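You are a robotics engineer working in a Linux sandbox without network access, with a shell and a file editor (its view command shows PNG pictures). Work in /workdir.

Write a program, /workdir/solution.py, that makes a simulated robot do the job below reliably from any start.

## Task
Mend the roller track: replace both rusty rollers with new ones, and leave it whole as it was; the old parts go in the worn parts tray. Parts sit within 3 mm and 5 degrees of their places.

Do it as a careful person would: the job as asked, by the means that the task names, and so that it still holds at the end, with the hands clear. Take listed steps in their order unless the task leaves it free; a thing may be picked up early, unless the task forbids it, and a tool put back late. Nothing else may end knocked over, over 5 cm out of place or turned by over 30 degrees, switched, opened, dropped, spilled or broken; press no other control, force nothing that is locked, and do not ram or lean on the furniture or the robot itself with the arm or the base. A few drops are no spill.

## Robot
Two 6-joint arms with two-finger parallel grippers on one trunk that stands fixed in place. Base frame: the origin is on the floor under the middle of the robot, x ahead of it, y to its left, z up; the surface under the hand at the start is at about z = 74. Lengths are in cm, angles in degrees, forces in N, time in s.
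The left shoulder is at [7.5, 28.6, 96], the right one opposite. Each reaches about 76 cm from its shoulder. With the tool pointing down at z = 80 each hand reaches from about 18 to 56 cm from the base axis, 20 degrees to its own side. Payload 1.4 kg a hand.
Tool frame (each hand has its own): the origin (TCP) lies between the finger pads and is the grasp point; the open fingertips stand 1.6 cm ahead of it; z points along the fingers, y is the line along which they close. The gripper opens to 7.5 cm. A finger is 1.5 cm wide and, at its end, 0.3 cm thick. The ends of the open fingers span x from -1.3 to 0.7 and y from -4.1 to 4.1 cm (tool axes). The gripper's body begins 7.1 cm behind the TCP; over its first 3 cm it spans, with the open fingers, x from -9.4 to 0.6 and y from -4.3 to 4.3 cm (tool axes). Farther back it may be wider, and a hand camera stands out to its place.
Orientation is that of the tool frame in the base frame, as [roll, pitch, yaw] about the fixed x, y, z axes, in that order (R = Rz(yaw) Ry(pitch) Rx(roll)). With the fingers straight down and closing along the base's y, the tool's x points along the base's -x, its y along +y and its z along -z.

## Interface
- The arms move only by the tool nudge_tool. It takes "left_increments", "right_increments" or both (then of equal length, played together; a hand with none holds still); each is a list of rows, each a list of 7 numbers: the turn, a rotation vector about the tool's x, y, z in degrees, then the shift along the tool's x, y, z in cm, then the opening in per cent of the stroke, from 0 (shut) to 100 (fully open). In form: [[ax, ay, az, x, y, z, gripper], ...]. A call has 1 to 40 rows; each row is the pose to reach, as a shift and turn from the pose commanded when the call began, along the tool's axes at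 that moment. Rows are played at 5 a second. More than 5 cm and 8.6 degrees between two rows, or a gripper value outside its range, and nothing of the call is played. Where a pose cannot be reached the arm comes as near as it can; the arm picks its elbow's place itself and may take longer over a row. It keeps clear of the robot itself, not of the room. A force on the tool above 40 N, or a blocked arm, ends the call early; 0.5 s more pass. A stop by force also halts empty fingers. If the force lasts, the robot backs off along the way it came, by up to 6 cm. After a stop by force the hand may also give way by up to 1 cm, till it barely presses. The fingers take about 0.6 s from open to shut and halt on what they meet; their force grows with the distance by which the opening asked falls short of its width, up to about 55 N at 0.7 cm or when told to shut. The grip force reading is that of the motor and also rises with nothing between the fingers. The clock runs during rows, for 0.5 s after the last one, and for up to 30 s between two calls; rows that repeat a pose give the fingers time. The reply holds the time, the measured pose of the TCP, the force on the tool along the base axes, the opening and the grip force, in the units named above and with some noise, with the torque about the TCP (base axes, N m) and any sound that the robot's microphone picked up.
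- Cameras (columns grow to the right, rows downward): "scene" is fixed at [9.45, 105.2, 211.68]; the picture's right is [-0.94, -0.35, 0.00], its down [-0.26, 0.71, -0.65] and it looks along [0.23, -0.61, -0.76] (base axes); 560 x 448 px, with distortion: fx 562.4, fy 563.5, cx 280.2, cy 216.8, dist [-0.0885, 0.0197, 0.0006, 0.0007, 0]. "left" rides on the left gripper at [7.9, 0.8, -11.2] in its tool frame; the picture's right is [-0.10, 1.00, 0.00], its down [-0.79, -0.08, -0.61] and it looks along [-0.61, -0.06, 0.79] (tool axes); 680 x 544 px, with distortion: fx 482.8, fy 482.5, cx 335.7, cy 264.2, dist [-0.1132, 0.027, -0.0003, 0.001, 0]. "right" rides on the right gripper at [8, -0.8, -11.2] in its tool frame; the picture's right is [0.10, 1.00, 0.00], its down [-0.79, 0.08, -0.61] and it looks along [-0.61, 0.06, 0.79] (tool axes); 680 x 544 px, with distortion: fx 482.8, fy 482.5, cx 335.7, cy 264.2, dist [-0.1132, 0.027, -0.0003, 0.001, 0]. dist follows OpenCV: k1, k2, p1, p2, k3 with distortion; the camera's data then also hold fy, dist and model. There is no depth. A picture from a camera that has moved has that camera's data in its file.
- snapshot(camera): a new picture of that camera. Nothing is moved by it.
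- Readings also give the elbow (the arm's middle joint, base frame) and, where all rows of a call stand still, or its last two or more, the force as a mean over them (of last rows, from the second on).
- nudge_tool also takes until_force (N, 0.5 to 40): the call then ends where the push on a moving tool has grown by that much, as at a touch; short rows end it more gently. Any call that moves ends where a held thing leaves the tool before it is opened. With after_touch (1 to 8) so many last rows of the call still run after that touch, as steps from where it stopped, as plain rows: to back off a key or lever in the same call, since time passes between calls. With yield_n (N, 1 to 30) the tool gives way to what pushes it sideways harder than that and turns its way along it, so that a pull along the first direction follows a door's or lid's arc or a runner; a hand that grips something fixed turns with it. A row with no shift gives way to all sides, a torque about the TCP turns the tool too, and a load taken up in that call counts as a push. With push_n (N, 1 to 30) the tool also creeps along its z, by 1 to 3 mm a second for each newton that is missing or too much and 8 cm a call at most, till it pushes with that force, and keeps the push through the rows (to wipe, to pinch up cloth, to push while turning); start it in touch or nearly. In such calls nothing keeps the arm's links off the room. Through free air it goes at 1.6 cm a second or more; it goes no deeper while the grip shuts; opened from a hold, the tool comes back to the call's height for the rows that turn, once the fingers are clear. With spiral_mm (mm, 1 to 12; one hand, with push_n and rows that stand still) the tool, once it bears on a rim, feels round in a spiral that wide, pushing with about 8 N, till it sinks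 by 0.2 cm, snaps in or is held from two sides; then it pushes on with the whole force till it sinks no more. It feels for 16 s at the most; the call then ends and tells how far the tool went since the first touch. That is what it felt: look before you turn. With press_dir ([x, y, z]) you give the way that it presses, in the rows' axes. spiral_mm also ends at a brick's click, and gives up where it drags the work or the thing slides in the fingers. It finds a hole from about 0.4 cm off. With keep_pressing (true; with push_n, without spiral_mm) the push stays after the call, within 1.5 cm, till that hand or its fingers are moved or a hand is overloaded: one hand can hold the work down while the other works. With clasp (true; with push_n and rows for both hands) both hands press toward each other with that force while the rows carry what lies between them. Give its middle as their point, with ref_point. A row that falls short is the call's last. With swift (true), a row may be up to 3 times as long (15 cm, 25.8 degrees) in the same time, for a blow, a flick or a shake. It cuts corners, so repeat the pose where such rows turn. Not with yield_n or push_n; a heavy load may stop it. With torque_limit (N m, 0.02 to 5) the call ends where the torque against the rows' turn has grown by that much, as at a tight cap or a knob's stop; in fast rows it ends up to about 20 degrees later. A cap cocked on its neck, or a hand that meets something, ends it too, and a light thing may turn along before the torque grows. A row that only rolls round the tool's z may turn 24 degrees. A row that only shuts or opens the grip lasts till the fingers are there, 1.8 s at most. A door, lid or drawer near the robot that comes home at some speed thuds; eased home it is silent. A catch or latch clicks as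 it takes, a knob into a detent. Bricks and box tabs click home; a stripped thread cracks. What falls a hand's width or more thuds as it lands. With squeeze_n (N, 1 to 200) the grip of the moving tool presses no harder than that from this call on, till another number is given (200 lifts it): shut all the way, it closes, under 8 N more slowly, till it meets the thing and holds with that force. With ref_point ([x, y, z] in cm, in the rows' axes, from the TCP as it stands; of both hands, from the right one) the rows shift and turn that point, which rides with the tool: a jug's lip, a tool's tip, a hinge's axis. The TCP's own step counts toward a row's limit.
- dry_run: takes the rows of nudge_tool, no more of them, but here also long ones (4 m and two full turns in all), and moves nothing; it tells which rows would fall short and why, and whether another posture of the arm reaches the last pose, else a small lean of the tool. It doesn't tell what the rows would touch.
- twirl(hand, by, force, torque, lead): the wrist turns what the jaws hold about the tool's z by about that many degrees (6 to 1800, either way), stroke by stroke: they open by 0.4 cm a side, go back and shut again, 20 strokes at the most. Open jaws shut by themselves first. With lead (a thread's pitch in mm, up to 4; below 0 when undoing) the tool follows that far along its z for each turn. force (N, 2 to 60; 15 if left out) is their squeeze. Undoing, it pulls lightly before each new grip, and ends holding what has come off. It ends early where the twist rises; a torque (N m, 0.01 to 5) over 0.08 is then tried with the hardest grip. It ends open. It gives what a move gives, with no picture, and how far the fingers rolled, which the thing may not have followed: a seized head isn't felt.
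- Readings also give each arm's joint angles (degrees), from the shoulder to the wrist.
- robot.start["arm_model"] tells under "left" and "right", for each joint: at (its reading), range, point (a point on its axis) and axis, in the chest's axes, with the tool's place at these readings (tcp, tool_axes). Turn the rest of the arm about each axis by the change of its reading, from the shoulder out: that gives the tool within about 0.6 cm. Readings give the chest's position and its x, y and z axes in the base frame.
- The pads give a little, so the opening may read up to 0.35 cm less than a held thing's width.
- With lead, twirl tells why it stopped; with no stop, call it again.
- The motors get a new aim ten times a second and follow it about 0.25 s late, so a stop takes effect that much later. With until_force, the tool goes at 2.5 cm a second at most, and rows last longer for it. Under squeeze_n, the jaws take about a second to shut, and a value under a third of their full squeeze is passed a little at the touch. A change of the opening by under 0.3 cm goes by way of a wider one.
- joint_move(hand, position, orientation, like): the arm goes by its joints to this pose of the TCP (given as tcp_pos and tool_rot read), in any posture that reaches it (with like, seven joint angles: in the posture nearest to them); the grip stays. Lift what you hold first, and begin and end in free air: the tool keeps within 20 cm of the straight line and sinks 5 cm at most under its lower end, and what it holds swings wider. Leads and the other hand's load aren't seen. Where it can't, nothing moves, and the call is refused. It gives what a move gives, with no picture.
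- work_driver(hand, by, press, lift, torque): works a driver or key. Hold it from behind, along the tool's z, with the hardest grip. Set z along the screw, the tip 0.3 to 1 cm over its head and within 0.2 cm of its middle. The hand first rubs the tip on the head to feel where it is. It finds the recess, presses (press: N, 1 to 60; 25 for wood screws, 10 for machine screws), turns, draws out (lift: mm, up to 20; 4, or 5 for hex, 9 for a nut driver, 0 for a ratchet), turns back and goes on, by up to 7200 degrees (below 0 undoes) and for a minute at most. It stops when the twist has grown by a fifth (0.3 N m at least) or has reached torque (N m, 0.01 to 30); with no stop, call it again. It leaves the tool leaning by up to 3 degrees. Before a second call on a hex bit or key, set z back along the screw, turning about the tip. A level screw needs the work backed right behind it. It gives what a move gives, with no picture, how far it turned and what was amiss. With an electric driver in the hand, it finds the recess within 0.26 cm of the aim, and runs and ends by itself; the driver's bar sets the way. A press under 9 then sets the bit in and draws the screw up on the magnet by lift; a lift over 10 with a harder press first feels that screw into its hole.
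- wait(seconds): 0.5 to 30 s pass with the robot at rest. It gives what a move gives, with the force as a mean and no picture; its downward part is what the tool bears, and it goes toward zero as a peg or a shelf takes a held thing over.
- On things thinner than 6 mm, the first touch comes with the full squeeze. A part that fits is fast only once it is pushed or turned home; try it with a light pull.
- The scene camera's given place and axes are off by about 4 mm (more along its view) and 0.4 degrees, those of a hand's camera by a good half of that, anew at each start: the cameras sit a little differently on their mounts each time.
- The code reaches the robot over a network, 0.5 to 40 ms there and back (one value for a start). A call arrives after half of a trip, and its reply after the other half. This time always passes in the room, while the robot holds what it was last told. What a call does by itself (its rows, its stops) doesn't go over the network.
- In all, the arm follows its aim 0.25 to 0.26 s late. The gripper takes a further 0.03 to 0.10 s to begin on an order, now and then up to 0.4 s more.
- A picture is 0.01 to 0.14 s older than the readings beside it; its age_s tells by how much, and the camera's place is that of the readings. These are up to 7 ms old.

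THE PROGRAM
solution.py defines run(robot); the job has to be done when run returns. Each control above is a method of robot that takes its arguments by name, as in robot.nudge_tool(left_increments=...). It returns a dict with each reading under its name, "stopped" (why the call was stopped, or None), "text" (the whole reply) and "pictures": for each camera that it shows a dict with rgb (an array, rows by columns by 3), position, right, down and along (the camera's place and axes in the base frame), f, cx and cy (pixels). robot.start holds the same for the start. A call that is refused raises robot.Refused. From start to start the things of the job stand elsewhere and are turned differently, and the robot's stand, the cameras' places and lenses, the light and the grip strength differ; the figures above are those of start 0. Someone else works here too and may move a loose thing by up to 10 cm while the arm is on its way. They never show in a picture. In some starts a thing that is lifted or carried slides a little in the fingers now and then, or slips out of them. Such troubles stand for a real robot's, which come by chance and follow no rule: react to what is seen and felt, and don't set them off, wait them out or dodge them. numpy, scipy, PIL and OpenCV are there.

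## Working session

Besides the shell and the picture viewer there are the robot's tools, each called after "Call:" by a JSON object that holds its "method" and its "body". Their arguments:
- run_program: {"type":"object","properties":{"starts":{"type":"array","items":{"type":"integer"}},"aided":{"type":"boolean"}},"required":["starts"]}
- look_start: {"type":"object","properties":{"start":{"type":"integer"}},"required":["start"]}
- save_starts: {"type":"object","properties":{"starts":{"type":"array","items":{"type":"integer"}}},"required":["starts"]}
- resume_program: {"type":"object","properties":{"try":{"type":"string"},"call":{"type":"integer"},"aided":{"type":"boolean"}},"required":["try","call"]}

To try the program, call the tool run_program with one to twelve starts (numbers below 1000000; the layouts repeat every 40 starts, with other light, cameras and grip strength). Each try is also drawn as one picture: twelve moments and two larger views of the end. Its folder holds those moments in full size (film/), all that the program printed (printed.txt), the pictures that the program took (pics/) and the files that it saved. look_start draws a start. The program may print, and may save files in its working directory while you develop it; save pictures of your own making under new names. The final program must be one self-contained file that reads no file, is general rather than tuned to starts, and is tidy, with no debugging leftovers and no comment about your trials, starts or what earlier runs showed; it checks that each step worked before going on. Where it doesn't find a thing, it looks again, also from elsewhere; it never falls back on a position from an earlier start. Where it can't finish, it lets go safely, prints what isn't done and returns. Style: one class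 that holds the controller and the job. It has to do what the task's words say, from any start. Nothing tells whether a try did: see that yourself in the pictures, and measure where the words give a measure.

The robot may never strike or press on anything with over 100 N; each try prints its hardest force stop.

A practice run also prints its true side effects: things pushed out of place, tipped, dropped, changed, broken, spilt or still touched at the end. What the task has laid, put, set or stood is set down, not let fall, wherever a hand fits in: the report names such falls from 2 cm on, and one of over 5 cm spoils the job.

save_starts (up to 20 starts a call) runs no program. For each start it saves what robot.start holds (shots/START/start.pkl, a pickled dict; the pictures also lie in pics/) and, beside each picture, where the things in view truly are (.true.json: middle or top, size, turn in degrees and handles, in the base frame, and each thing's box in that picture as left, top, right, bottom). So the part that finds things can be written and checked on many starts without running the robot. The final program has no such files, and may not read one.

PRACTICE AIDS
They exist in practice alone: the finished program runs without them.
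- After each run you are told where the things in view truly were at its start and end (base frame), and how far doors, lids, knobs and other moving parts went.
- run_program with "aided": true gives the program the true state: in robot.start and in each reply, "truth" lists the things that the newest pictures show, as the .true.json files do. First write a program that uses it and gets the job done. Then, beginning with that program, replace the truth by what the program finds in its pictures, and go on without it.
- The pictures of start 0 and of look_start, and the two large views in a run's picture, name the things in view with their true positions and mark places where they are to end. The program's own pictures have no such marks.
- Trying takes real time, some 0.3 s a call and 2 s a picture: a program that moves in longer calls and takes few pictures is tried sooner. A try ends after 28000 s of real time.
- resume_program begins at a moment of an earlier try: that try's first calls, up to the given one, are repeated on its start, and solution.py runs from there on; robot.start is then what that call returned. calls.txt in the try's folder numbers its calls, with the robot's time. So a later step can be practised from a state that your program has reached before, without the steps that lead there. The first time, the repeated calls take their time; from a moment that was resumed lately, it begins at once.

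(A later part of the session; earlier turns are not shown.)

```bash
cd /workdir/dev; cat p2_vis.py
```

```text
# ---------------------------------------------------------------- pictures

def make_view(picture):
    """A picture with its camera, a material label for each pixel and a mask of usable pixels."""
    rgb = picture['rgb'].astype(np.float32)
    log = np.log(cv2.GaussianBlur(rgb, (0, 0), 1.0) + 8)
    red, blue = log[..., 0] - log[..., 1], log[..., 2] - log[..., 1]
    warm = (blue < -0.12) & (blue > -0.52) & (red > 0.07)
    label = np.zeros(red.shape, np.uint8)
    label[(red < -0.42) & (np.abs(blue) < 0.21)] = TEAL
    label[warm] = WOOD
    label[warm & (red > 0.12 - 0.55 * blue)] = RUST
    label[(red > 0.5 - 1.2 * blue) & (red > 0.5)] = RED
    label[(blue > 0.42) & (red < -0.2)] = BLUE
    light = log.mean(2)
    bench = (label == BENCH) & (blue - red > 0.26) & (blue > 0.08)
    bright = light > (np.median(light[bench]) if bench.any() else 0) + 0.25
    steel = (label == BENCH) & bright & (blue > -0.12) & (red > -0.2)
    free = np.zeros_like(label)
    free[4:-4, 4:-4] = 1
    K = np.array([[picture['f'], 0, picture['cx']], [0, picture.get('fy', picture['f']), picture['cy']], [0, 0, 1]])
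    return SimpleNamespace(rgb=rgb, label=label, bench=bench & ~steel, steel=steel, free=free,
                           clear=free, K=K, dist=np.array(picture.get('dist', np.zeros(5)), float),
                           T=pose(picture['position'], rotation([picture[key] for key in ('right', 'down', 'along')])))


def project(view, points):
    local = apply(inverse(view.T), points)
    x, y = (np.clip(local[..., k] / np.maximum(local[..., 2], 1e-3), -1.3, 1.3) for k in (0, 1))
    k1, k2, p1, p2, k3 = view.dist
    r2 = x * x + y * y
    gain = 1 + r2 * (k1 + r2 * (k2 + r2 * k3))
    bent = np.stack([x * gain + 2 * p1 * x * y + p2 * (r2 + 2 * x * x),
                     y * gain + p1 * (r2 + 2 * y * y) + 2 * p2 * x * y], -1)
    return bent * np.diag(view.K)[:2] + view.K[:2, 2]


def rays_of(view, pixels):
    xy = cv2.undistortPoints(np.asarray(pixels, float).reshape(-1, 1, 2), view.K, view.dist)[:, 0]
    return unit(np.c_[xy, np.ones(len(xy))]) @ view.T[:3, :3].T


def sample(image, pixels):
    ij = np.clip(np.rint(pixels), 0, [image.shape[1] - 1, image.shape[0] - 1]).astype(int)
    return image[ij[..., 1], ij[..., 0]]


def gripper_outline(side, opening):
    """Polygons in the tool's frame that cover the gripper in its camera's picture."""
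    half = opening / 2
    fingers = [(FINGER + Y * half) * [1, s, 1] for s in (-1, 1)]
    rack = [[0.8, -half - 2.2, -6.37], [0.8, 3.45 - half, -6.37], [0.8, 3.5 - half, -9], [-1, -half - 2.4, -9]]
    body = [[0.8, -3.85, -7.4], [0.8, 3.3, -7.4], [0.8, 3.7, -9], [0.8, -3.9, -9]]
    return [np.array(polygon) * [1, -side, 1] for polygon in fingers + [rack, body]]


def in_picture(view, rows):
    """Edge points that fall on usable pixels, with the pixel and the direction across the edge."""
    pixels = project(view, rows[:, :3])
    along = project(view, rows[:, :3] + 0.01 * rows[:, 3:]) - pixels
    keep = (sample(view.free, pixels) > 0) & (np.linalg.norm(along, axis=1) > 0.012)
    return rows[keep, :3], pixels[keep], unit(along[keep])[:, ::-1] * [1, -1]


def expected_edges(view, solids, others, step):
    """The solids' visible edge points, with the paints on their two sides and the change of colour."""
    eye, scene = view.T[:3, 3], solids + others
    points, pixels, across = in_picture(view, outline(solids, eye, step))
    if len(points) == 0:
        return points, across, None, None
    depth = np.linalg.norm(points - eye, axis=1)
    sides = [cast(scene, eye, rays_of(view, pixels + s * across)) for s in (-1.5, 1.5)]
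    colours = [PAINT[paint] * np.where(np.isin(paint, (STEEL, RED, RUST)), 1, 0.5 + 0.5 * np.clip(up, 0, 1))[:, None]
               for _, paint, up in sides]
    change = colours[1] - colours[0]
    keep = ((cast(scene, eye, unit(points - eye))[0] > depth - 0.12) & (np.linalg.norm(change, axis=1) > 22)
            & (np.minimum(sides[0][0], sides[1][0]) > 0.88 * depth))
    return points[keep], across[keep], change[keep], np.c_[sides[0][1], sides[1][1]][keep]


def seen_edges(view, pixels, across, change, paints, reach):
    """For each expected edge point, the offsets (px) and scores of the likeliest edges across it."""
    steps = np.arange(-reach - 4, reach + 5)
    line = pixels[:, None] + steps[None, :, None] * across[:, None]
    profile = sum(cv2.remap(view.rgb, (line + k * (across[:, ::-1] * [1, -1])[:, None]).astype(np.float32), None,
                            cv2.INTER_LINEAR, borderMode=cv2.BORDER_REPLICATE) for k in (-1.5, 0, 1.5)) / 3
    slope = cv2.filter2D(profile, -1, np.array([[-1, -2, 0, 2, 1]], np.float32) / 8)
    size, light = np.linalg.norm(slope, axis=2), profile.mean(2) + 5
    label, free = sample(view.label, line), sample(view.free, line)

    def at(values, k=0):
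        return values[:, 4 + k:len(steps) - 4 + k]

    agreement = (at(slope) * unit(change)[:, None]).sum(2) / (at(size) + 1e-6)
    shiny = np.zeros(len(pixels)) if paints is None else (paints == STEEL).any(1) & np.isin(paints, (STEEL, BENCH)).all(1)
    score = np.clip((at(size) - 1.5) / 6, 0, 1) * np.clip(2 * agreement + 0.2, 0.6 * shiny[:, None], 1)
    score *= (at(size) >= at(size, -1)) & (at(size) > at(size, 1)) & (at(free, -2) & at(free, 2) > 0)
    if paints is not None:
        score *= LIKENESS[paints[:, :1], at(label, -3)] * LIKENESS[paints[:, 1:], at(label, 3)]
        score *= np.where((at(label, -3) == at(label, 3)) & (at(label, 3) != BENCH) & (paints == BENCH).any(1)[:, None], 0.2, 1)
    bend = np.minimum(at(size, -1) - 2 * at(size) + at(size, 1), -1e-6)
    bloom = 0.47 * (at(light, 3) - at(light, -3)) / (at(light, 3) + at(light, -3))
    offset = steps[4:-4] + 0.5 * (at(size, -1) - at(size, 1)) / bend + bloom
    best = np.argsort(-score, axis=1)[:, :6]
    return np.take_along_axis(offset, best, 1), np.take_along_axis(score, best, 1)


def align(view, edges_at, T, spread, reach):
    """Moves a body's pose T till its edges, given by edges_at(pose, step), lie on the picture's.

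    spread says how far off T may be: along (cm) and about (degrees) its own axes.
    """
    def moved(d):
        return T @ nudged(np.eye(4), d)

    prior, d = np.diag(1 / np.square(spread)), np.zeros(6)
    for r in [reach] + [r for r in (22, 12, 6, 4) if r < reach]:
        points, across, change, paints = edges_at(moved(d), 1.0 if r > 12 else 0.55)
        if len(points) < 8:
            return SimpleNamespace(T=T, d=0 * d, support=0.0, count=0, sigma=np.array(spread, float))
        pixels, local = project(view, points), apply(inverse(moved(d)), points)
        offset, score = seen_edges(view, pixels, across, change, paints, r + 2)
        J = np.stack([((project(view, apply(moved(d + 1e-3 * e), local)) - pixels) * across).sum(1) / 1e-3
                      for e in np.eye(6)], 1)
        coarse = np.maximum(1, 14 / np.linalg.norm(points - view.T[:3, 3], axis=1))[:, None]
        offset, J, move = offset / coarse, J / coarse, np.zeros(6)
        for width in np.geomspace(r / 1.6, max(r / 6, 0.6), 8):
            belief = score * np.exp(-0.5 * ((offset - (J @ move)[:, None]) / width) ** 2)
            belief /= belief.sum(1, keepdims=True) + 0.12
            found = belief.sum(1)
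            target = (belief * offset).sum(1) / (found + 1e-9)
            weight = found / (2 * max(width, 0.8)) ** 2
            normal = J.T @ (J * weight[:, None]) + prior
            move = np.linalg.solve(normal, J.T @ (weight * target) - prior @ d)
        d = d + move
    good = (found > 0.5) & (np.abs(target - J @ move) < 1.3)
    view.marks = getattr(view, 'marks', []) + [(pixels, good)]  # DEV
    return SimpleNamespace(T=moved(d), d=d, support=good.mean(), count=int(good.sum()),
                           sigma=np.sqrt(np.diag(np.linalg.inv(normal))))


def fit(view, model, T, spread, reach=30, others=()):
    """The pose near T at which a solid model matches the picture; others may hide parts of it."""
    return align(view, lambda at, step: expected_edges(view, placed(model, at), list(others), step), T, spread, reach)


def merit(found):
    return found.support * found.count


def best_fit(view, model, T, spread, others, enough, tries=12):
    """The best of several fits, begun farther and farther from T till one has enough support."""
    best = None
    for k, d in enumerate(np.random.default_rng(0).normal(size=(tries, 6)) * spread):
        marks = getattr(view, 'marks', [])  # DEV
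        found = fit(view, model, T @ nudged(np.eye(4), d * np.sqrt(k / 8)), spread, 12 if k % 3 == 2 else 32, others)
        found.marks, view.marks = getattr(view, 'marks', [])[len(marks):], marks  # DEV
        if best is None or merit(found) > merit(best):
            best = found
        if best.support > enough:
            break
    view.marks = view.marks + best.marks  # DEV
    return best


def fit_gripper(view, tool, side, opening):
    """The tool's pose from the fingers' dark outline in their own camera's picture."""
    left, right, rack, body = gripper_outline(side, opening)
    lines = [(f[k], f[k + 1])[::s] for f, s in ((left, -1), (right, 1)) for k in (0, 3, 4)]
    lines += [(rack[1] + side * 2 * Y, rack[1] + side * 0.4 * Y), (body[1] + side * 3.5 * Y, body[1] + side * 1.8 * Y)]

    def edges_at(at, step):
        rows = along_lines([apply(at, line) for line in lines], step / 3)
        points, _, across = in_picture(view, rows)
        return points, across, np.full((len(points), 3), -side * 1.0), None

    return align(view, edges_at, tool, [0.25, 0.25, 0.25, 0.2, 0.2, 0.2], 30)


def hide_gripper(view, tool, side, opening):
    mask = np.zeros_like(view.free)
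    for polygon in gripper_outline(side, opening):
        ring = along_lines(zip(polygon, np.roll(polygon, -1, 0)), 0.2)[:, :3]
        for points in (polygon, ring):
            cv2.fillPoly(mask, [np.rint(project(view, apply(tool, points))).astype(np.int32)], 1)
    view.free[cv2.dilate(mask, cv2.getStructuringElement(cv2.MORPH_ELLIPSE, (7, 7))) > 0] = 0


def without(view, mask, solids):
    """A mask of the picture with these solids blotted out."""
    points = outline(solids, view.T[:3, 3], 1.0)[:, :3]
    return cv2.fillConvexPoly(mask.astype(np.uint8), cv2.convexHull(np.rint(project(view, points)).astype(np.int32)), 0)


def material(view, paint):
    return view.steel if paint == STEEL else view.label == paint


def from_above(view, mask, height):
    """A mask of the picture laid out on GRID, as if all that it shows lay at this height."""
    pixels = project(view, GRID + Z * height).astype(np.float32)
    return cv2.remap((mask * view.clear).astype(np.float32), pixels, None, cv2.INTER_LINEAR)


def within(points, T, half):
    return (np.abs(apply(inverse(T), points)[..., :2]) <= half).all(-1)


def stamp(yaw, half, centres=((0, 0),)):
    """Like rectangles around these centres, all turned by yaw, as a kernel for maps on GRID."""
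    n = int(np.linalg.norm(np.abs(centres).max(0) + half) / CELL) + 1
    cells = np.dstack(np.mgrid[-n:n + 1, -n:n + 1] * CELL) @ turn(Z, yaw)[:2, :2]
    cover = [np.clip((half - np.abs(cells - centre)) / CELL + 0.5, 0, 1).prod(2) for centre in centres]
    return np.max(cover, 0).astype(np.float32)


def share(image, kernel):
    """For each cell, the image's mean under the kernel."""
    return cv2.filter2D(image, -1, kernel / kernel.sum(), borderType=cv2.BORDER_CONSTANT)


def matches(view, layers, least, yaws=range(-180, 0, 4)):
    """Poses on the bench, best first, at which a pattern stands out in the picture.

    Each of its layers has a material, a height, and the half size and the centres of its rectangles.
    """
    scores = np.zeros((len(yaws), *GRID.shape[:2]))
    for paint, height, half, centres in layers:
        hit, seen = from_above(view, material(view, paint), height), from_above(view, view.clear, height)
        for score, yaw in zip(scores, yaws):
            kernels = [stamp(yaw, np.add(half, more), centres) for more in (0, 0.8, 2.0)]
            core, inner, outer = (cv2.filter2D(image, -1, kernel, borderType=cv2.BORDER_CONSTANT)
                                  for image, kernel in zip((1.6 * hit - 0.6 * seen, hit, hit), kernels))
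            score += core / kernels[0].sum() - (outer - inner) / (kernels[2].sum() - kernels[1].sum())
    best, way, out = IN_REACH * scores.max(0) / len(layers), scores.argmax(0), []
    while best.max() > least and len(out) < 10:
        cell = np.unravel_index(best.argmax(), best.shape)
        out.append(pose(GRID[cell], turn(Z, yaws[way[cell]])))
        view.scores = getattr(view, 'scores', []) + [best.max()]  # DEV
        best[within(GRID, out[-1], (5, 3))] = 0
    return out


def tilted(view, T, rise):
    """The pose of a long part that looks the same as at the level pose T, with one end so much higher than its middle."""
    eye, ends = view.T[:3, 3], apply(T, [-BODY * X, BODY * X])
    a, b = eye + (ends - eye) * (1 + np.array([[-rise], [rise]]) / (T[2, 3] - eye[2]))
    x, y = unit(b - a), unit(np.cross(Z, b - a))
    return pose((a + b) / 2, np.c_[x, y, np.cross(x, y)])


def tray_pose(view, near):
    """The tray's pose that covers the most red and the least bare bench, or None; near settles what isn't seen."""
    evidence = from_above(view, view.label == RED, TRAY_RIM) - from_above(view, view.bench, TRAY_RIM)
    best, area = None, 40
    for yaw in range(0, 180, 3):
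        score = cv2.filter2D(evidence, -1, stamp(yaw, TRAY_HALF), borderType=cv2.BORDER_CONSTANT) * CELL ** 2 * IN_REACH
        if near is not None:
            score -= 0.7 * np.linalg.norm(GRID - near[:3, 3], axis=2) + 10 * abs(turn(Z, yaw)[:, 1] @ near[:3, 0])
        if score.max() > area:
            best, area = pose(GRID[np.unravel_index(score.argmax(), score.shape)], turn(Z, yaw)), score.max()
    log('  tray', len(shown), best is not None and (best[:2, 3], heading(best[:3, 0])), area)  # DEV
    return best


def swatch(view, image, T):
    """The image's values along (rows) and across a long part's middle stretch, masked where it is out of sight."""
    axes = np.array([T[:3, 0], unit(np.cross(T[:3, 0], view.T[:3, 3] - T[:3, 3]))])
    pixels = project(view, T[:3, 3] + np.dstack(np.mgrid[-5.5:5.5:12j, -1.7:1.7:15j]) @ axes)
    return np.ma.array(sample(image, pixels), float, mask=sample(view.clear, pixels) == 0)


def cover(view, mask, T):
    """The share of a long part's length along which a mask of the picture shows on it, if only as a stripe."""
    values = swatch(view, mask, T)
    return np.minimum(values.filled(0).sum(1) / 4.5, 1).sum() / max((values.count(1) > 7).sum(), 3)


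def gleams(view, T):
    """Whether a roller's place in the picture is brighter along its middle than along both flanks, as round steel is."""
    light = np.ma.median(swatch(view, view.rgb.mean(2) + 8, T), 0)
    return light.filled(0).max() > 1.16 * light.filled(np.inf)[[0, -1]].max()


def slot_paints(view, track):
    """What the picture shows in each of the track's slots: RUST, STEEL or None."""
    paints = []
    for slot in range(5):
        shares = {paint: cover(view, material(view, paint), track @ slot_pose(slot)) for paint in (RUST, STEEL)}
        paints.append(max(shares, key=shares.get) if max(shares.values()) > 0.4 else None)
    return paints
```

```bash
cd /workdir/dev; sed -n 1,500p p3_job.py
```

```text
# ---------------------------------------------------------------- the robot and its job

class Trouble(Exception):
    """A step did not work; the job goes on from what is then known."""


class NotFound(Trouble):
    """A thing was looked for all over the bench in vain."""


class TrackMender:
    """Lifts the near rail off, tilts the rollers out from under the far one and in again, and refits the rail."""

    def __init__(self, robot):
        self.robot = robot
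        self.reading = dict(robot.start)
        self.arms = self.left, self.right = self.make_arm('left', 1), self.make_arm('right', -1)
        self.bench = np.zeros(GRID.shape[:2], np.float32)
        self.track = self.slots = self.worn = None
        self.loose_rail = None
        self.tray = self.lane = None
        self.spares_near = np.array([36.0, 28.0])
        self.stray = None
        self.snags = []
        self.discarded = self.troubles = 0
        self.heard = ''

    # ---- arms

    def make_arm(self, name, side):
        """An arm's state and its two models: the one that the readings follow, and the real one that pictures correct."""
        model = self.reading['arm_model'][name]
        chest = pose(self.reading['chest position'], rotation(self.reading['chest axes']))
        joints = np.flatnonzero(np.linalg.norm(model['axis'], axis=1) > 0.5)
        low, high = np.array(model['range'])[joints].T
        links = dict(low=low, high=high, at=np.array(model['at'])[joints],
                     points=apply(chest, np.array(model['point'])[joints]),
                     axes=unit(np.array(model['axis'])[joints]) @ chest[:3, :3].T,
                     home=chest @ pose(model['tcp'], rotation(model['tool_axes'])))
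        arm = SimpleNamespace(name=name, side=side, joints=joints, real=SimpleNamespace(**links), **links,
                              way=np.zeros(6), bias=np.zeros(6), lift=0.0, lifted=0.0, opening=7.5,
                              levelled=False, parked=False, load=None, view=None, blocked=[])
        arm.aim, arm.q, arm.command, read = arm.at, arm.at, arm.home, self.read_pose(arm)
        view = make_view(self.reading['pictures'][name])
        fingers = fit_gripper(view, read, side, self.width(arm))
        tool = fingers.T if fingers.support > 0.3 else read
        arm.lens, arm.real.lens = inverse(read) @ view.T, inverse(tool) @ view.T
        arm.real.home = arm.home @ inverse(read) @ tool
        return arm

    def read_pose(self, arm):
        R = Rotation.from_euler('xyz', self.reading[arm.name + '_tool_rot'], degrees=True).as_matrix()
        return pose(self.reading[arm.name + '_tcp_pos'], R)

    def width(self, arm):
        return self.reading[arm.name + '_grip_width']

    def tool_at(self, arm, q):
        return forward(arm.real, q)[0]

    def tool(self, arm):
        return self.tool_at(arm, arm.q)

    def aimed(self, arm):
        return self.tool_at(arm, arm.aim)

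    def posture(self, arm, T):
        """Joint angles for a tool pose, and the degrees left to the nearest limit (below 0: out of reach)."""
        q = arm.at.copy()
        q[0] -= arm.side * (heading(apply(T, -15 * Z) - arm.points[0]) - heading(arm.points[5] - arm.points[0]))
        roll = q[5] - arm.side * angles(self.tool_at(arm, q)[:3, :3].T @ T[:3, :3])[2]
        q[5] = np.clip((roll + 180) % 360 - 180, arm.low[5], arm.high[5])
        q, miss = solve(arm.real, T, q)
        room = (np.minimum(q - arm.low, arm.high - q) - [1, 1, 24, 1, 1, 1]).min()
        return q, room if miss < 0.05 else min(room, 0) - 10 * miss

    def lead(self, arm, q, lift):
        """The pose to command so that the joints come to q against their friction and lift with that force."""
        T, J = forward(arm, q)
        friction = np.array([0.25, 0.2 + 0.014 * apart(T[:3, 3], arm.points[0]), 0.3, 0.3, 0.3, 0.25])
        lever = T[:3, :3] @ inverse(arm.load.grip)[:3, 3] if arm.load else np.zeros(3)
        torque = lift * (np.degrees(J[2]) + np.cross(lever, Z) @ J[3:])
        return forward(arm, q + arm.bias + arm.way * friction + SOFTNESS * torque)[0]

    def play(self, arm, aims, hold):
        """Takes the joints through these angles and holds the last for some rows."""
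        commands = []
        for q, lift in zip(aims, np.linspace(arm.lifted, arm.lift, len(aims) + 1)[1:]):
            arm.way, arm.aim = np.clip(arm.way + (q - arm.aim) / 0.1, -1, 1), q
            commands.append(self.lead(arm, q, lift))
        commands = between([arm.command] + commands, 4.8, 8.2) + commands[-1:] * hold
        arm.lifted, arm.parked = arm.lift, False
        while commands:
            self.send(arm, commands[:40])
            commands = commands[40:]

    def send(self, arm, commands):
        """Plays one call's worth of commanded poses, and checks that they were followed and the load is still held."""
        steps = [inverse(arm.command) @ T for T in commands]
        rows = [np.r_[angles(T[:3, :3]), T[:3, 3], 100 * arm.opening / 7.5].tolist() for T in steps]
        try:
            reply = self.robot.nudge_tool(**{arm.name + '_increments': rows})
        except self.robot.Refused as refusal:
            arm.aim = arm.q
            raise Trouble(f'a move was refused: {refusal}') from None
        self.reading.update(reply)
        self.heard += str(reply.get('heard') or '')
        if reply.get('heard'): log('HEARD', reply['heard'], reply['t'])  # DEV
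        arm.command = commands[-1]
        arm.q = solve(arm, self.read_pose(arm), np.array(reply[arm.name + '_joint angles'])[arm.joints], -9)[0]
        if reply['stopped'] or 'out of reach' in reply['text']:
            log('STOPPED', reply['t'], self.tool(arm)[:3, 3], self.track is not None and inverse(self.track)[:3] @ self.tool(arm)[:, 3], arm.load and arm.load.paint, (reply['stopped'] or reply['text'].split('can: ')[-1])[:90])  # DEV
            arm.blocked += [] if reply['stopped'] else [self.aimed(arm)]
            arm.aim = arm.q
            arm.command = self.read_pose(arm) if reply['stopped'] else self.lead(arm, arm.aim, arm.lift)
            if reply['stopped'] or mismatch(arm.command, commands[-1], 0) > 1.5:
                raise Trouble(f'the {arm.name} arm stopped: {reply["stopped"] or "out of reach"}')
        if arm.load and self.width(arm) < arm.load.width - 0.8:
            raise Trouble(f'the {arm.name} hand has lost its part')

    def learn_lag(self, arm):
        arm.bias = np.clip(arm.bias + 0.25 * np.clip(arm.aim - arm.q, -1, 1), -2, 2)

    def move(self, arm, *poses, step=2.5, hold=2, touch=False):
        """Moves the tool through these poses. Unless it may end in touch, what it falls short by is learnt."""
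        aims, q = [], arm.aim
        for T in between([self.aimed(arm), *poses], step, min(7.0, 4 * step)):
            q, miss = solve(arm.real, T, q)
            if miss > 1.5:
                raise Trouble(f'the {arm.name} hand cannot reach there')
            aims.append(q)
        self.play(arm, aims, hold)
        log('  move', arm.name[0], 't', self.reading['t'], 'at', self.tool(arm)[:3, 3], 'off', gap(poses[-1], self.tool(arm)), 'F', self.reading[arm.name + '_ft_force'], 'w', self.width(arm))  # DEV
        if not touch:
            self.learn_lag(arm)

    def cross(self, arm, T):
        """Goes up, across and down to a tool pose by the joints, keeping what the hand holds above the bench's things."""
        ends = apply(inverse(arm.load.grip), np.outer([-1, 1], X) * arm.load.reach) if arm.load else np.zeros((1, 3))
        pace = np.array([4, 4, 4, 8, 8, 8]) * (0.85 if arm.load else 1.1)

        def raised(q):
            P = self.tool_at(arm, q)
            return solve(arm.real, shifted(P, Z * max(0, CROSSING_Z - apply(P, ends)[:, 2].min())), q)[0]

        def leg(a, b):
            return list(np.linspace(a, b, 2 + int(np.abs((b - a) / pace).max()))[1:])

        goal, room = self.posture(arm, T)
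        if room < -30:
            raise Trouble(f'the {arm.name} hand cannot reach there')
        start, end = raised(arm.aim), raised(goal)
        self.play(arm, leg(arm.aim, start) + [raised(q) for q in leg(start, end)] + leg(end, goal), 2)
        log('  move', arm.name[0], 't', self.reading['t'], 'at', self.tool(arm)[:3, 3], 'off', gap(T, self.tool(arm)), 'F', self.reading[arm.name + '_ft_force'], 'w', self.width(arm))  # DEV
        self.learn_lag(arm)

    def park(self, arm):
        if not arm.parked:
            self.cross(arm, flat(26, 42 * arm.side, BENCH_Z + 26, 180 + 25 * arm.side) @ grip_pose(0, 0, 0))
            arm.parked = True

    def travel(self, arm, T):
        self.park(self.left if arm is self.right else self.right)
        self.cross(arm, T)

    def carry(self, arm, frame, *poses, **how):
        """Moves the held part through poses that are given in that frame."""
        self.move(arm, *[frame @ P @ arm.load.grip for P in poses], **how)

    def carried(self, arm):
        """The held part's pose in the track's frame."""
        return inverse(self.track) @ self.tool(arm) @ inverse(arm.load.grip)

    def set_fingers(self, arm, opening):
        arm.opening = opening
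        self.play(arm, [arm.aim], 2)

    def release(self, arm, opening):
        """Lets go of a part that is borne from below, and draws the hand up."""
        arm.load, arm.lift = None, min(arm.lift, 0.0)
        self.set_fingers(arm, opening)
        arm.lift = 0.0
        self.move(arm, above(self.aimed(arm), 6), step=1.5)

    # ---- looking

    def look(self, arm):
        view = make_view(self.robot.snapshot(camera=arm.name)['pictures'][arm.name])
        arm.q = solve(arm, view.T @ inverse(arm.lens), arm.q, -9)[0]
        view.T = self.tool(arm) @ arm.real.lens
        hide_gripper(view, self.tool(arm), arm.side, self.width(arm))
        if arm.load:
            view.clear = without(view, view.free, self.held(arm))
        flush(); shown.append(view)  # DEV
        view.ctx = dict(call=len(getattr(self.robot, 'calls', [])) - 1, arm=arm.name, track=copy.deepcopy(self.track), slots=copy.copy(self.slots), rails=self.rails(), load=arm.load and (arm.load.paint, arm.load.grip.copy()), tool=self.tool(arm), by='<'.join(sys._getframe(k).f_code.co_name for k in (1, 2, 3)))  # DEV
        return view

    def look_over(self, arm, place):
        """A picture from well above a place on the bench, past the robot's deck; after trouble, from another side."""
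        toward = heading(arm.points[0, :2] - place[:2]) + (0, 30, -30)[self.troubles % 3]
        target, options = np.r_[place[:2], BENCH_Z + 3], []
        nearest = np.r_[max(place[0] - 9, DECK_X), target[1:]]
        for yaw, back, pitch in product((0, 30, -30, 60, -60, 90, -90), (22, 18), (0, -10, 10, -20, 20, 30, 40)):
            T = flat(*target, toward + yaw) @ grip_pose(0, 0, pitch) @ pose((7.0, 0, -back))
            sight = (T @ arm.real.lens)[:3, 3] - nearest
            hidden = max(0, DECK_X - 1 - nearest[0] - sight[0] * (DECK_Z - nearest[2]) / sight[2])
            if T[2, 3] > BENCH_Z + 16:
                options.append((min(self.room(arm, [T], 7.5), 8) - 2 * hidden - 0.04 * abs(yaw), T))
            if options[-1][0] >= 8 - 0.04 * abs(yaw):
                break
        arm.opening = arm.opening if arm.load else 7.5
        self.travel(arm, self.tool_at(arm, self.posture(arm, max(options, key=lambda option: option[0])[1])[0]))
        view = self.look(arm)
        if arm.levelled:
            self.note_bench(view)
        return view

    def search(self, what, spot, near, arm=None):
        """Looks at a place, then farther and farther from it, till spot(arm, view) has its thing well in view."""
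        places = [(x, y) for x in (25, 38, 51) for y in range(-55, 56, 22)]
        for place in [near] + sorted(places, key=lambda p: apart(p, near)):
            for _ in range(3):
                hand = arm or (self.left if place[1] > 10 else self.right)
                T = spot(hand, self.look_over(hand, np.array(place, float)))
                log('search', what, len(shown), place, None if T is None else T[:3, 3])  # DEV
                if T is None:
                    break
                if apart(T[:3, 3], place) < 8:
                    return T
                place = T[:2, 3]
        raise NotFound(f'{what} was not found')

    def note_bench(self, view):
        self.bench[from_above(view, view.bench, 0) > 0.6] = 1

    def held(self, arm):
        return placed(arm.load.model, self.tool(arm) @ inverse(arm.load.grip)) if arm.load else []

    def rails(self):
        return (FAR,) if self.loose_rail else (NEAR, FAR)

    def scene(self):
        return placed(track_model(self.slots, self.rails()), self.track)

    def fit_track(self, arm, view, T, doubt, reach):
        """Fits the track near T; the fit turns about the tool, because that is how the readings err."""
        about = pose(self.tool(arm)[:3, 3])
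        model = placed(track_model(self.slots or slot_paints(view, T), self.rails()), inverse(about) @ T)
        lean = 1.2 if arm.levelled else 3.0
        found = fit(view, model, about, [doubt, doubt, 0.5, lean, lean, 3 * doubt], reach, self.held(arm))
        log('  track', len(shown), found.d, 'sup %.2f %d' % (found.support, found.count))  # DEV
        found.T = found.T @ inverse(about) @ T
        return found

    def track_matches(self, view):
        layers = [(TEAL, 6.5, (17, 1.2), [(0, side * RAIL_Y) for side in self.rails()])]
        if self.slots:
            layers.append((STEEL, 5.3, (1.3, 7), [slot_pose(k)[:2, 3] for k in range(5) if self.slots[k] == STEEL]))
        return matches(view, layers, 0.12)[:4]

    def anchor(self, arm, view, seen):
        """Takes the track's seen pose as the measure of how this hand's readings err."""
        view.T, arm.levelled = self.track @ inverse(seen) @ view.T, True
        calibrate(arm.real, arm.q, view.T @ inverse(arm.real.lens))

    def see_track(self, arm):
        """A picture from nearby that shows where the hand is over the track; its joints' play may have misled it."""
        view, tool = self.look(arm), self.tool(arm)
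        guesses = [tool, tool, self.aimed(arm)] + [self.tool_at(arm, arm.q + play * np.eye(6)[3]) for play in (-4, 4)]
        guesses += [shifted(tool, 1.5 * way) for way in (X, -X, Y, -Y, Z / 2, -Z / 2)]
        fits = []
        for guess, reach in zip(guesses, [32, 60] + [40] * 9):
            fits.append(self.fit_track(arm, view, tool @ inverse(guess) @ self.track, 0.8, reach))
            if fits[-1].support > 0.6:
                break
        found = max(fits, key=merit)
        if found.support < 0.5 or found.count < 80:
            arm.levelled = False
            raise Trouble('the track is not where it was')
        self.anchor(arm, view, found.T)
        return view

    def spot_track(self, arm, view):
        found = max((self.fit_track(arm, view, T, 1.2, 30) for T in self.track_matches(view)), key=merit, default=None)
        if found is None or found.support < 0.55 or found.count < 120:
            return None
        about = pose(self.tool(arm)[:3, 3])
        level = about @ pose(R=turn(np.cross(found.T[:3, 2], Z), np.degrees(1))) @ inverse(about) @ found.T
        level = flat(level[0, 3], level[1, 3], BENCH_Z, heading(level[:3, 0]))
        if self.slots is None or mismatch(level, self.track, 0.5) > 5:
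            if found.count < 400:
                return level
            self.track = level
        self.anchor(arm, view, found.T)
        self.note_bench(view)
        arm.view = view
        return self.track

    def find_track(self, arm):
        """A picture of the whole track from above."""
        arm.view = None
        self.search('the track', self.spot_track, (42, -6) if self.track is None else self.track[:2, 3], arm)
        if arm.view is None:
            raise Trouble('the track cannot be made out')
        return arm.view

    def fit_part(self, view, part, doubt, tries):
        """The fit of a loose part near the pose that it is thought to have."""
        rail = part.paint == TEAL
        spread = np.array([doubt, doubt, 0.6 * doubt, 3 if rail else 0.01, 3 * doubt, 3 * doubt])
        found = best_fit(view, part.model, part.T, spread, self.scene(), 0.93, tries)
        log('  part', len(shown), found.T[:3, 3], gap(part.T, found.T), 'sup %.2f %d' % (found.support, found.count), found.sigma)  # DEV
        return found

    def guesses(self, view, paint, fallen_at):
        """Rough poses at which a loose part of that kind may lie; if one has fallen, also high, aslant or on its side."""
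        low, slant, half = (1.2, 1.2, (17, 1.1)) if paint == TEAL else (2.6, 2.5, (7, 1.0 if paint == STEEL else 1.8))

        def lying(height, *rises):
            found = matches(view, [(paint, height + 0.8, half, [(0, 0)])], 0.3)
            return [tilted(view, shifted(T, height * Z), rise) for T, rise in product(found, rises)]

        if fallen_at is None:
            return lying(low, 0)
        odd = [self.track @ slot_pose(slot, *lie) @ flat(0, 0, 0, twist) for slot in range(5) for *lie, twist in FALLEN
               if paint != TEAL and self.slots[slot] is None]
        odd += lying(7.0, 0) + lying(4.3, slant, -slant)
        poses = lying(low, 0) + [T for T in odd if apart(T[:3, 3], fallen_at) < 16]
        return poses + [T @ QUARTER_ROLL for T in poses if paint == TEAL]

    def loose_parts(self, view, paint, fallen_at):
        """The poses of the loose parts of that kind in view, the best seen first."""
        seats = [slot_pose(slot) for slot, there in enumerate(self.slots) if there == paint] + [rail_pose(FAR)]
        seats = [self.track @ seat for seat in seats]
        part, showing, fits, out = make_part(paint, None), material(view, paint), [], []

        def known(T):
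            offsets = np.abs([apply(inverse(other), T[:3, 3]) for other in seats + out])
            return (offsets < ((part.reach, 1.4, 1.4) if paint == TEAL else (part.reach, 2, 2))).all(1).any()

        def solid(found):
            """Away from the track, a printed sheet may pass for steel."""
            return paint != STEEL or gleams(view, found.T) or (
                found.support > 0.8 and within(found.T[:3, 3], self.track, (15, 6)))

        for part.T in self.guesses(view, paint, fallen_at):
            fits.append(self.fit_part(view, part, 1.3, 4))
            if 0.45 < fits[-1].support < 0.8 and fits[-1].count > 50:
                part.T = fits[-1].T
                fits[-1] = max(fits[-1], self.fit_part(view, part, 0.7, 24), key=merit)
        for found in sorted(fits, key=merit, reverse=True):
            if (found.support > part.proof and found.count > 60 and found.sigma[:3].max() < 0.5
                    and -1 < found.T[2, 3] - BENCH_Z < 11 and abs(found.T[2, 0]) < 0.55
                    and cover(view, showing, found.T) > 0.4 and solid(found)):
                showing = without(view, showing, placed(part.model, found.T))
                out += [] if known(found.T) else [found.T]
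        return out

    def see_load(self, arm, view):
        """Measures how the part lies in the fingers, in which it may have slid."""
        part = arm.load
        spread = np.array([0.6, 0.05, 0.3, 1.0 if part.paint == TEAL else 0.01, 3.5, 0.4])
        found = best_fit(view, part.model, self.tool(arm) @ inverse(part.grip), spread, self.scene(), 0.67, 40)
        log('  load', len(shown), inverse(found.T)[:3] @ self.tool(arm)[:, 3], np.degrees(np.arcsin((inverse(found.T) @ self.tool(arm))[2, 0])).round(1), 'sup %.2f %d' % (found.support, found.count), found.sigma)  # DEV
        if found.support > 0.5 and found.count > 25:
            part.grip = inverse(found.T) @ self.tool(arm)

    def see_both(self, arm):
        self.see_load(arm, self.see_track(arm))
        return self.carried(arm)

    def sits(self, view, paint, seat):
        """Whether the picture shows such a part sitting at this pose in the track."""
        part = make_part(paint, self.track @ seat)
        found = self.fit_part(view, part, 0.4, 4)
        ends = np.outer([-1, 1], X) * (PIN_X if paint == TEAL else AXLE)
        off = apply(inverse(part.T) @ found.T, ends) - ends
        log('  sits', off.ravel())  # DEV
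        return found.support > 0.55 and np.abs(off).max() < 0.6

    # ---- taking hold

    def headroom(self, T, opening):
        """How far the hand stays from the bench, the track and the robot's body at this tool pose."""
        bulk = apply(T, [[x, y, z] for x, z in ((10, -10), (11.3, -12), (0.8, -6.4), (-9.4, -7.1)) for y in (-3, 3)])
        over_track = 0 if self.track is None else within(bulk, self.track, (18, 11))
        half = opening / 2
        side = np.array([[0, half + 0.3, 1], [0, half + 1.2, -2.5], [0, half + 2.3, -6], [9.1, 0, -11.9],
                         [-5.9, 3.8, -4.1], [-7.1, 5.7, -7.5], [-1.3, 5.8, -9]])
        x, y, z = apply(T, np.vstack([side, side * [1, -1, 1]])).T
        deck = np.hypot(np.maximum(x - DECK_X, 0), z - DECK_Z) - 1
        shoulder = np.maximum(np.hypot(x - 6, np.abs(y) - 30) - SHOULDER_RADIUS, z - SHOULDER_Z)
        return min((bulk[:, 2] - BENCH_Z - 7 * over_track).min(), deck.min() + 0.3, shoulder.min())

    def room(self, arm, tools, opening, rise=0):
        """How much the hand has to spare, in degrees of a joint, at these tool poses and up to rise above the first."""
        way = [above(tools[0], up) for up in np.arange(0, rise, 1.5)] + [above(tools[0], rise)]
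        if any(mismatch(T, blocked, 0.3) < 2 for T in way + tools for blocked in arm.blocked):
            return -5
        return min([self.posture(arm, T)[1] for T in way[-1:] * (rise > 0) + tools]
                   + [6 * self.headroom(T, opening) for T in way + tools])

    def hindrance(self, part, T, opening):
        """How deep, on the mean, the fingers would dip into known things as they come down to this pose and close."""
        solids = self.scene() + placed(tray_walls(), self.tray) + self.snags
        solids += placed([box(x - 0.8, x + 0.8, -BAR_IN, BAR_IN, 0, 2, BLUE) for x in (-16.2, 16.2)], self.track)
        if self.loose_rail and part.paint != TEAL:
            solids += placed(self.loose_rail.model, self.loose_rail.T)
        sweep = [[x, side * y, z] for side in (-1, 1) for x, out, z in FINGER[:4]
                 for y in np.linspace(part.width / 2 + 0.1, opening / 2 + out + 0.4, 4)]
        eye = above(T, 500)[:3, 3]
        rays = apply(T, sweep) - eye
        return np.clip(np.linalg.norm(rays, axis=1) - cast(solids, eye, unit(rays))[0], 0, 2).mean()

    def span(self, part, T):
        """How wide the fingers open for a part at this tool pose, less where others are near, and what that costs."""
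        wide, narrow = part.width + 2.3 - 1.6 * abs(T[2, 1]), part.width + 1.2
        if part.seated or not self.hindrance(part, T, wide):
            return wide, 0
        return narrow, 1 + 30 * self.hindrance(part, T, narrow)

    def plan(self, arm, part, goals):
        """The best way for this hand to hold a part so as to reach it and its goals: (merit, part's pose, grip).

        A loose roller may be taken from the side or near an end, where the robot's deck or other things are in the way.
        """
        rail, options = part.paint == TEAL, []
        loose = not rail and not part.seated
        ways = [np.eye(4)] + [HALF_TURN] * (rail or loose)
        rolls = (0, 33, -33) if loose and not part.hemmed and part.T[0, 3] < DECK_X + 10 else (0,)
        grips = RAIL_GRIPS if rail else ROLLER_GRIPS + END_GRIPS * (loose and (part.paint == RUST or not goals))
        for way, roll in product(ways, rolls):
            T = part.T @ way @ pose(R=turn(X, roll))
            for k, grip in enumerate(grip_pose(*grip) for grip in (SIDE_GRIPS if roll else grips)):
                opening, cost = self.span(part, T @ grip)
                room = self.room(arm, [P @ grip for P in [T] + [G @ way if rail else G for G in goals]], opening, 8)
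                options.append((min(room, 4 + room / 3, 8) - cost - 0.6 * min(k, 4.5 + k / 4) - 0.04 * abs(roll), T, grip))
                if room > 12 and not cost:
                    break
        return max(options, key=lambda option: option[0])

    def slot_goals(self, slot):
        way = [slot_pose(slot, tilt=tilt) for tilt in (0, 4, 8, 13)] + [slot_pose(slot, 6.5, z, 13) for z in (4, 6, 8.5, 11)]
        return [self.track @ P for P in way]

    def locate(self, arm, part):
        if part.seated:
            self.see_track(arm)
            return
        found = self.fit_part(self.look(arm), part, 1.0, 24)
        if found.support < part.proof + 0.04 or found.count < 30:
            raise Trouble('the part is not where it was')
        part.T = found.T

    def drag_clear(self, arm, part, grip):
        """Draws a part away from what it lies against, with the shut fingers' tips on its top."""
        T = part.T @ grip
        way = min((T[:3, 1], -T[:3, 1]), key=lambda way: self.hindrance(part, shifted(T, 2 * way), part.width + 3))
        touch = above(T, part.top + 1.5 - grip[2, 3])
        log('DRAG', way)  # DEV
        self.set_fingers(arm, 0)
        self.move(arm, shifted(touch, Z - 0.4 * way), touch=True)
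        arm.lift = -3.0
        self.move(arm, shifted(touch, -0.4 * way), step=0.4, touch=True)
        self.move(arm, shifted(touch, 3 * way), step=0.3, touch=True)
        arm.lift = 0.0
        self.move(arm, shifted(self.aimed(arm), 5 * Z), step=1.0)

    def pick(self, arm, part, T, grip):
        """Takes hold of a part. Where that fails, the fingers' place stays noted as a snag, so that the next try differs."""
        log('PICK', arm.name, part.paint, T[:3, 3], heading(T[:3, 0]), grip[:3, 3], np.degrees(np.arcsin(grip[2, 0])))  # DEV
        if T[:3, 0] @ part.T[:3, 0] < 0:
            part.home = part.home @ HALF_TURN
        part.T, arm.opening = T, self.span(part, T @ grip)[0]
        self.travel(arm, above(part.T @ grip, 7.5))
        self.locate(arm, part)
        for _ in range(3):
            self.move(arm, above(part.T @ grip, 3.6))
            self.locate(arm, part)
            if apart(above(part.T @ grip, 3.6)[:3, 3], self.tool(arm)[:3, 3]) < 0.7:
                break
        if self.span(part, part.T @ grip)[1] > 6:
            self.drag_clear(arm, part, grip)
            raise Trouble('the part lay too close to another thing')
        self.snags.append(rod(*apply(part.T @ grip, [(0, -4, 0.5), (0, 4, 0.5)]), 1.1, GREY))
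        self.move(arm, part.T @ grip, step=1.0, touch=True)
        if self.tool(arm)[2, 3] - (part.T @ grip)[2, 3] > 1.2:
            raise Trouble('the fingers met something on their way down')
        self.set_fingers(arm, 0)
        if not -0.3 < self.width(arm) - part.width < 0.17:
            raise Trouble('the fingers did not close on the part alone')
        held = inverse(part.T) @ self.tool(arm)
        part.grip = grip_pose(held[0, 3], held[2, 3], lean_of(held))
        arm.load, part.aside, self.snags = part, False, []

    def lift(self, arm, height):
        arm.lift = arm.load.weight
        free = shifted(self.aimed(arm), 1.2 * Z)
        self.move(arm, free, above(free, height - 1.2), step=0.8)
```

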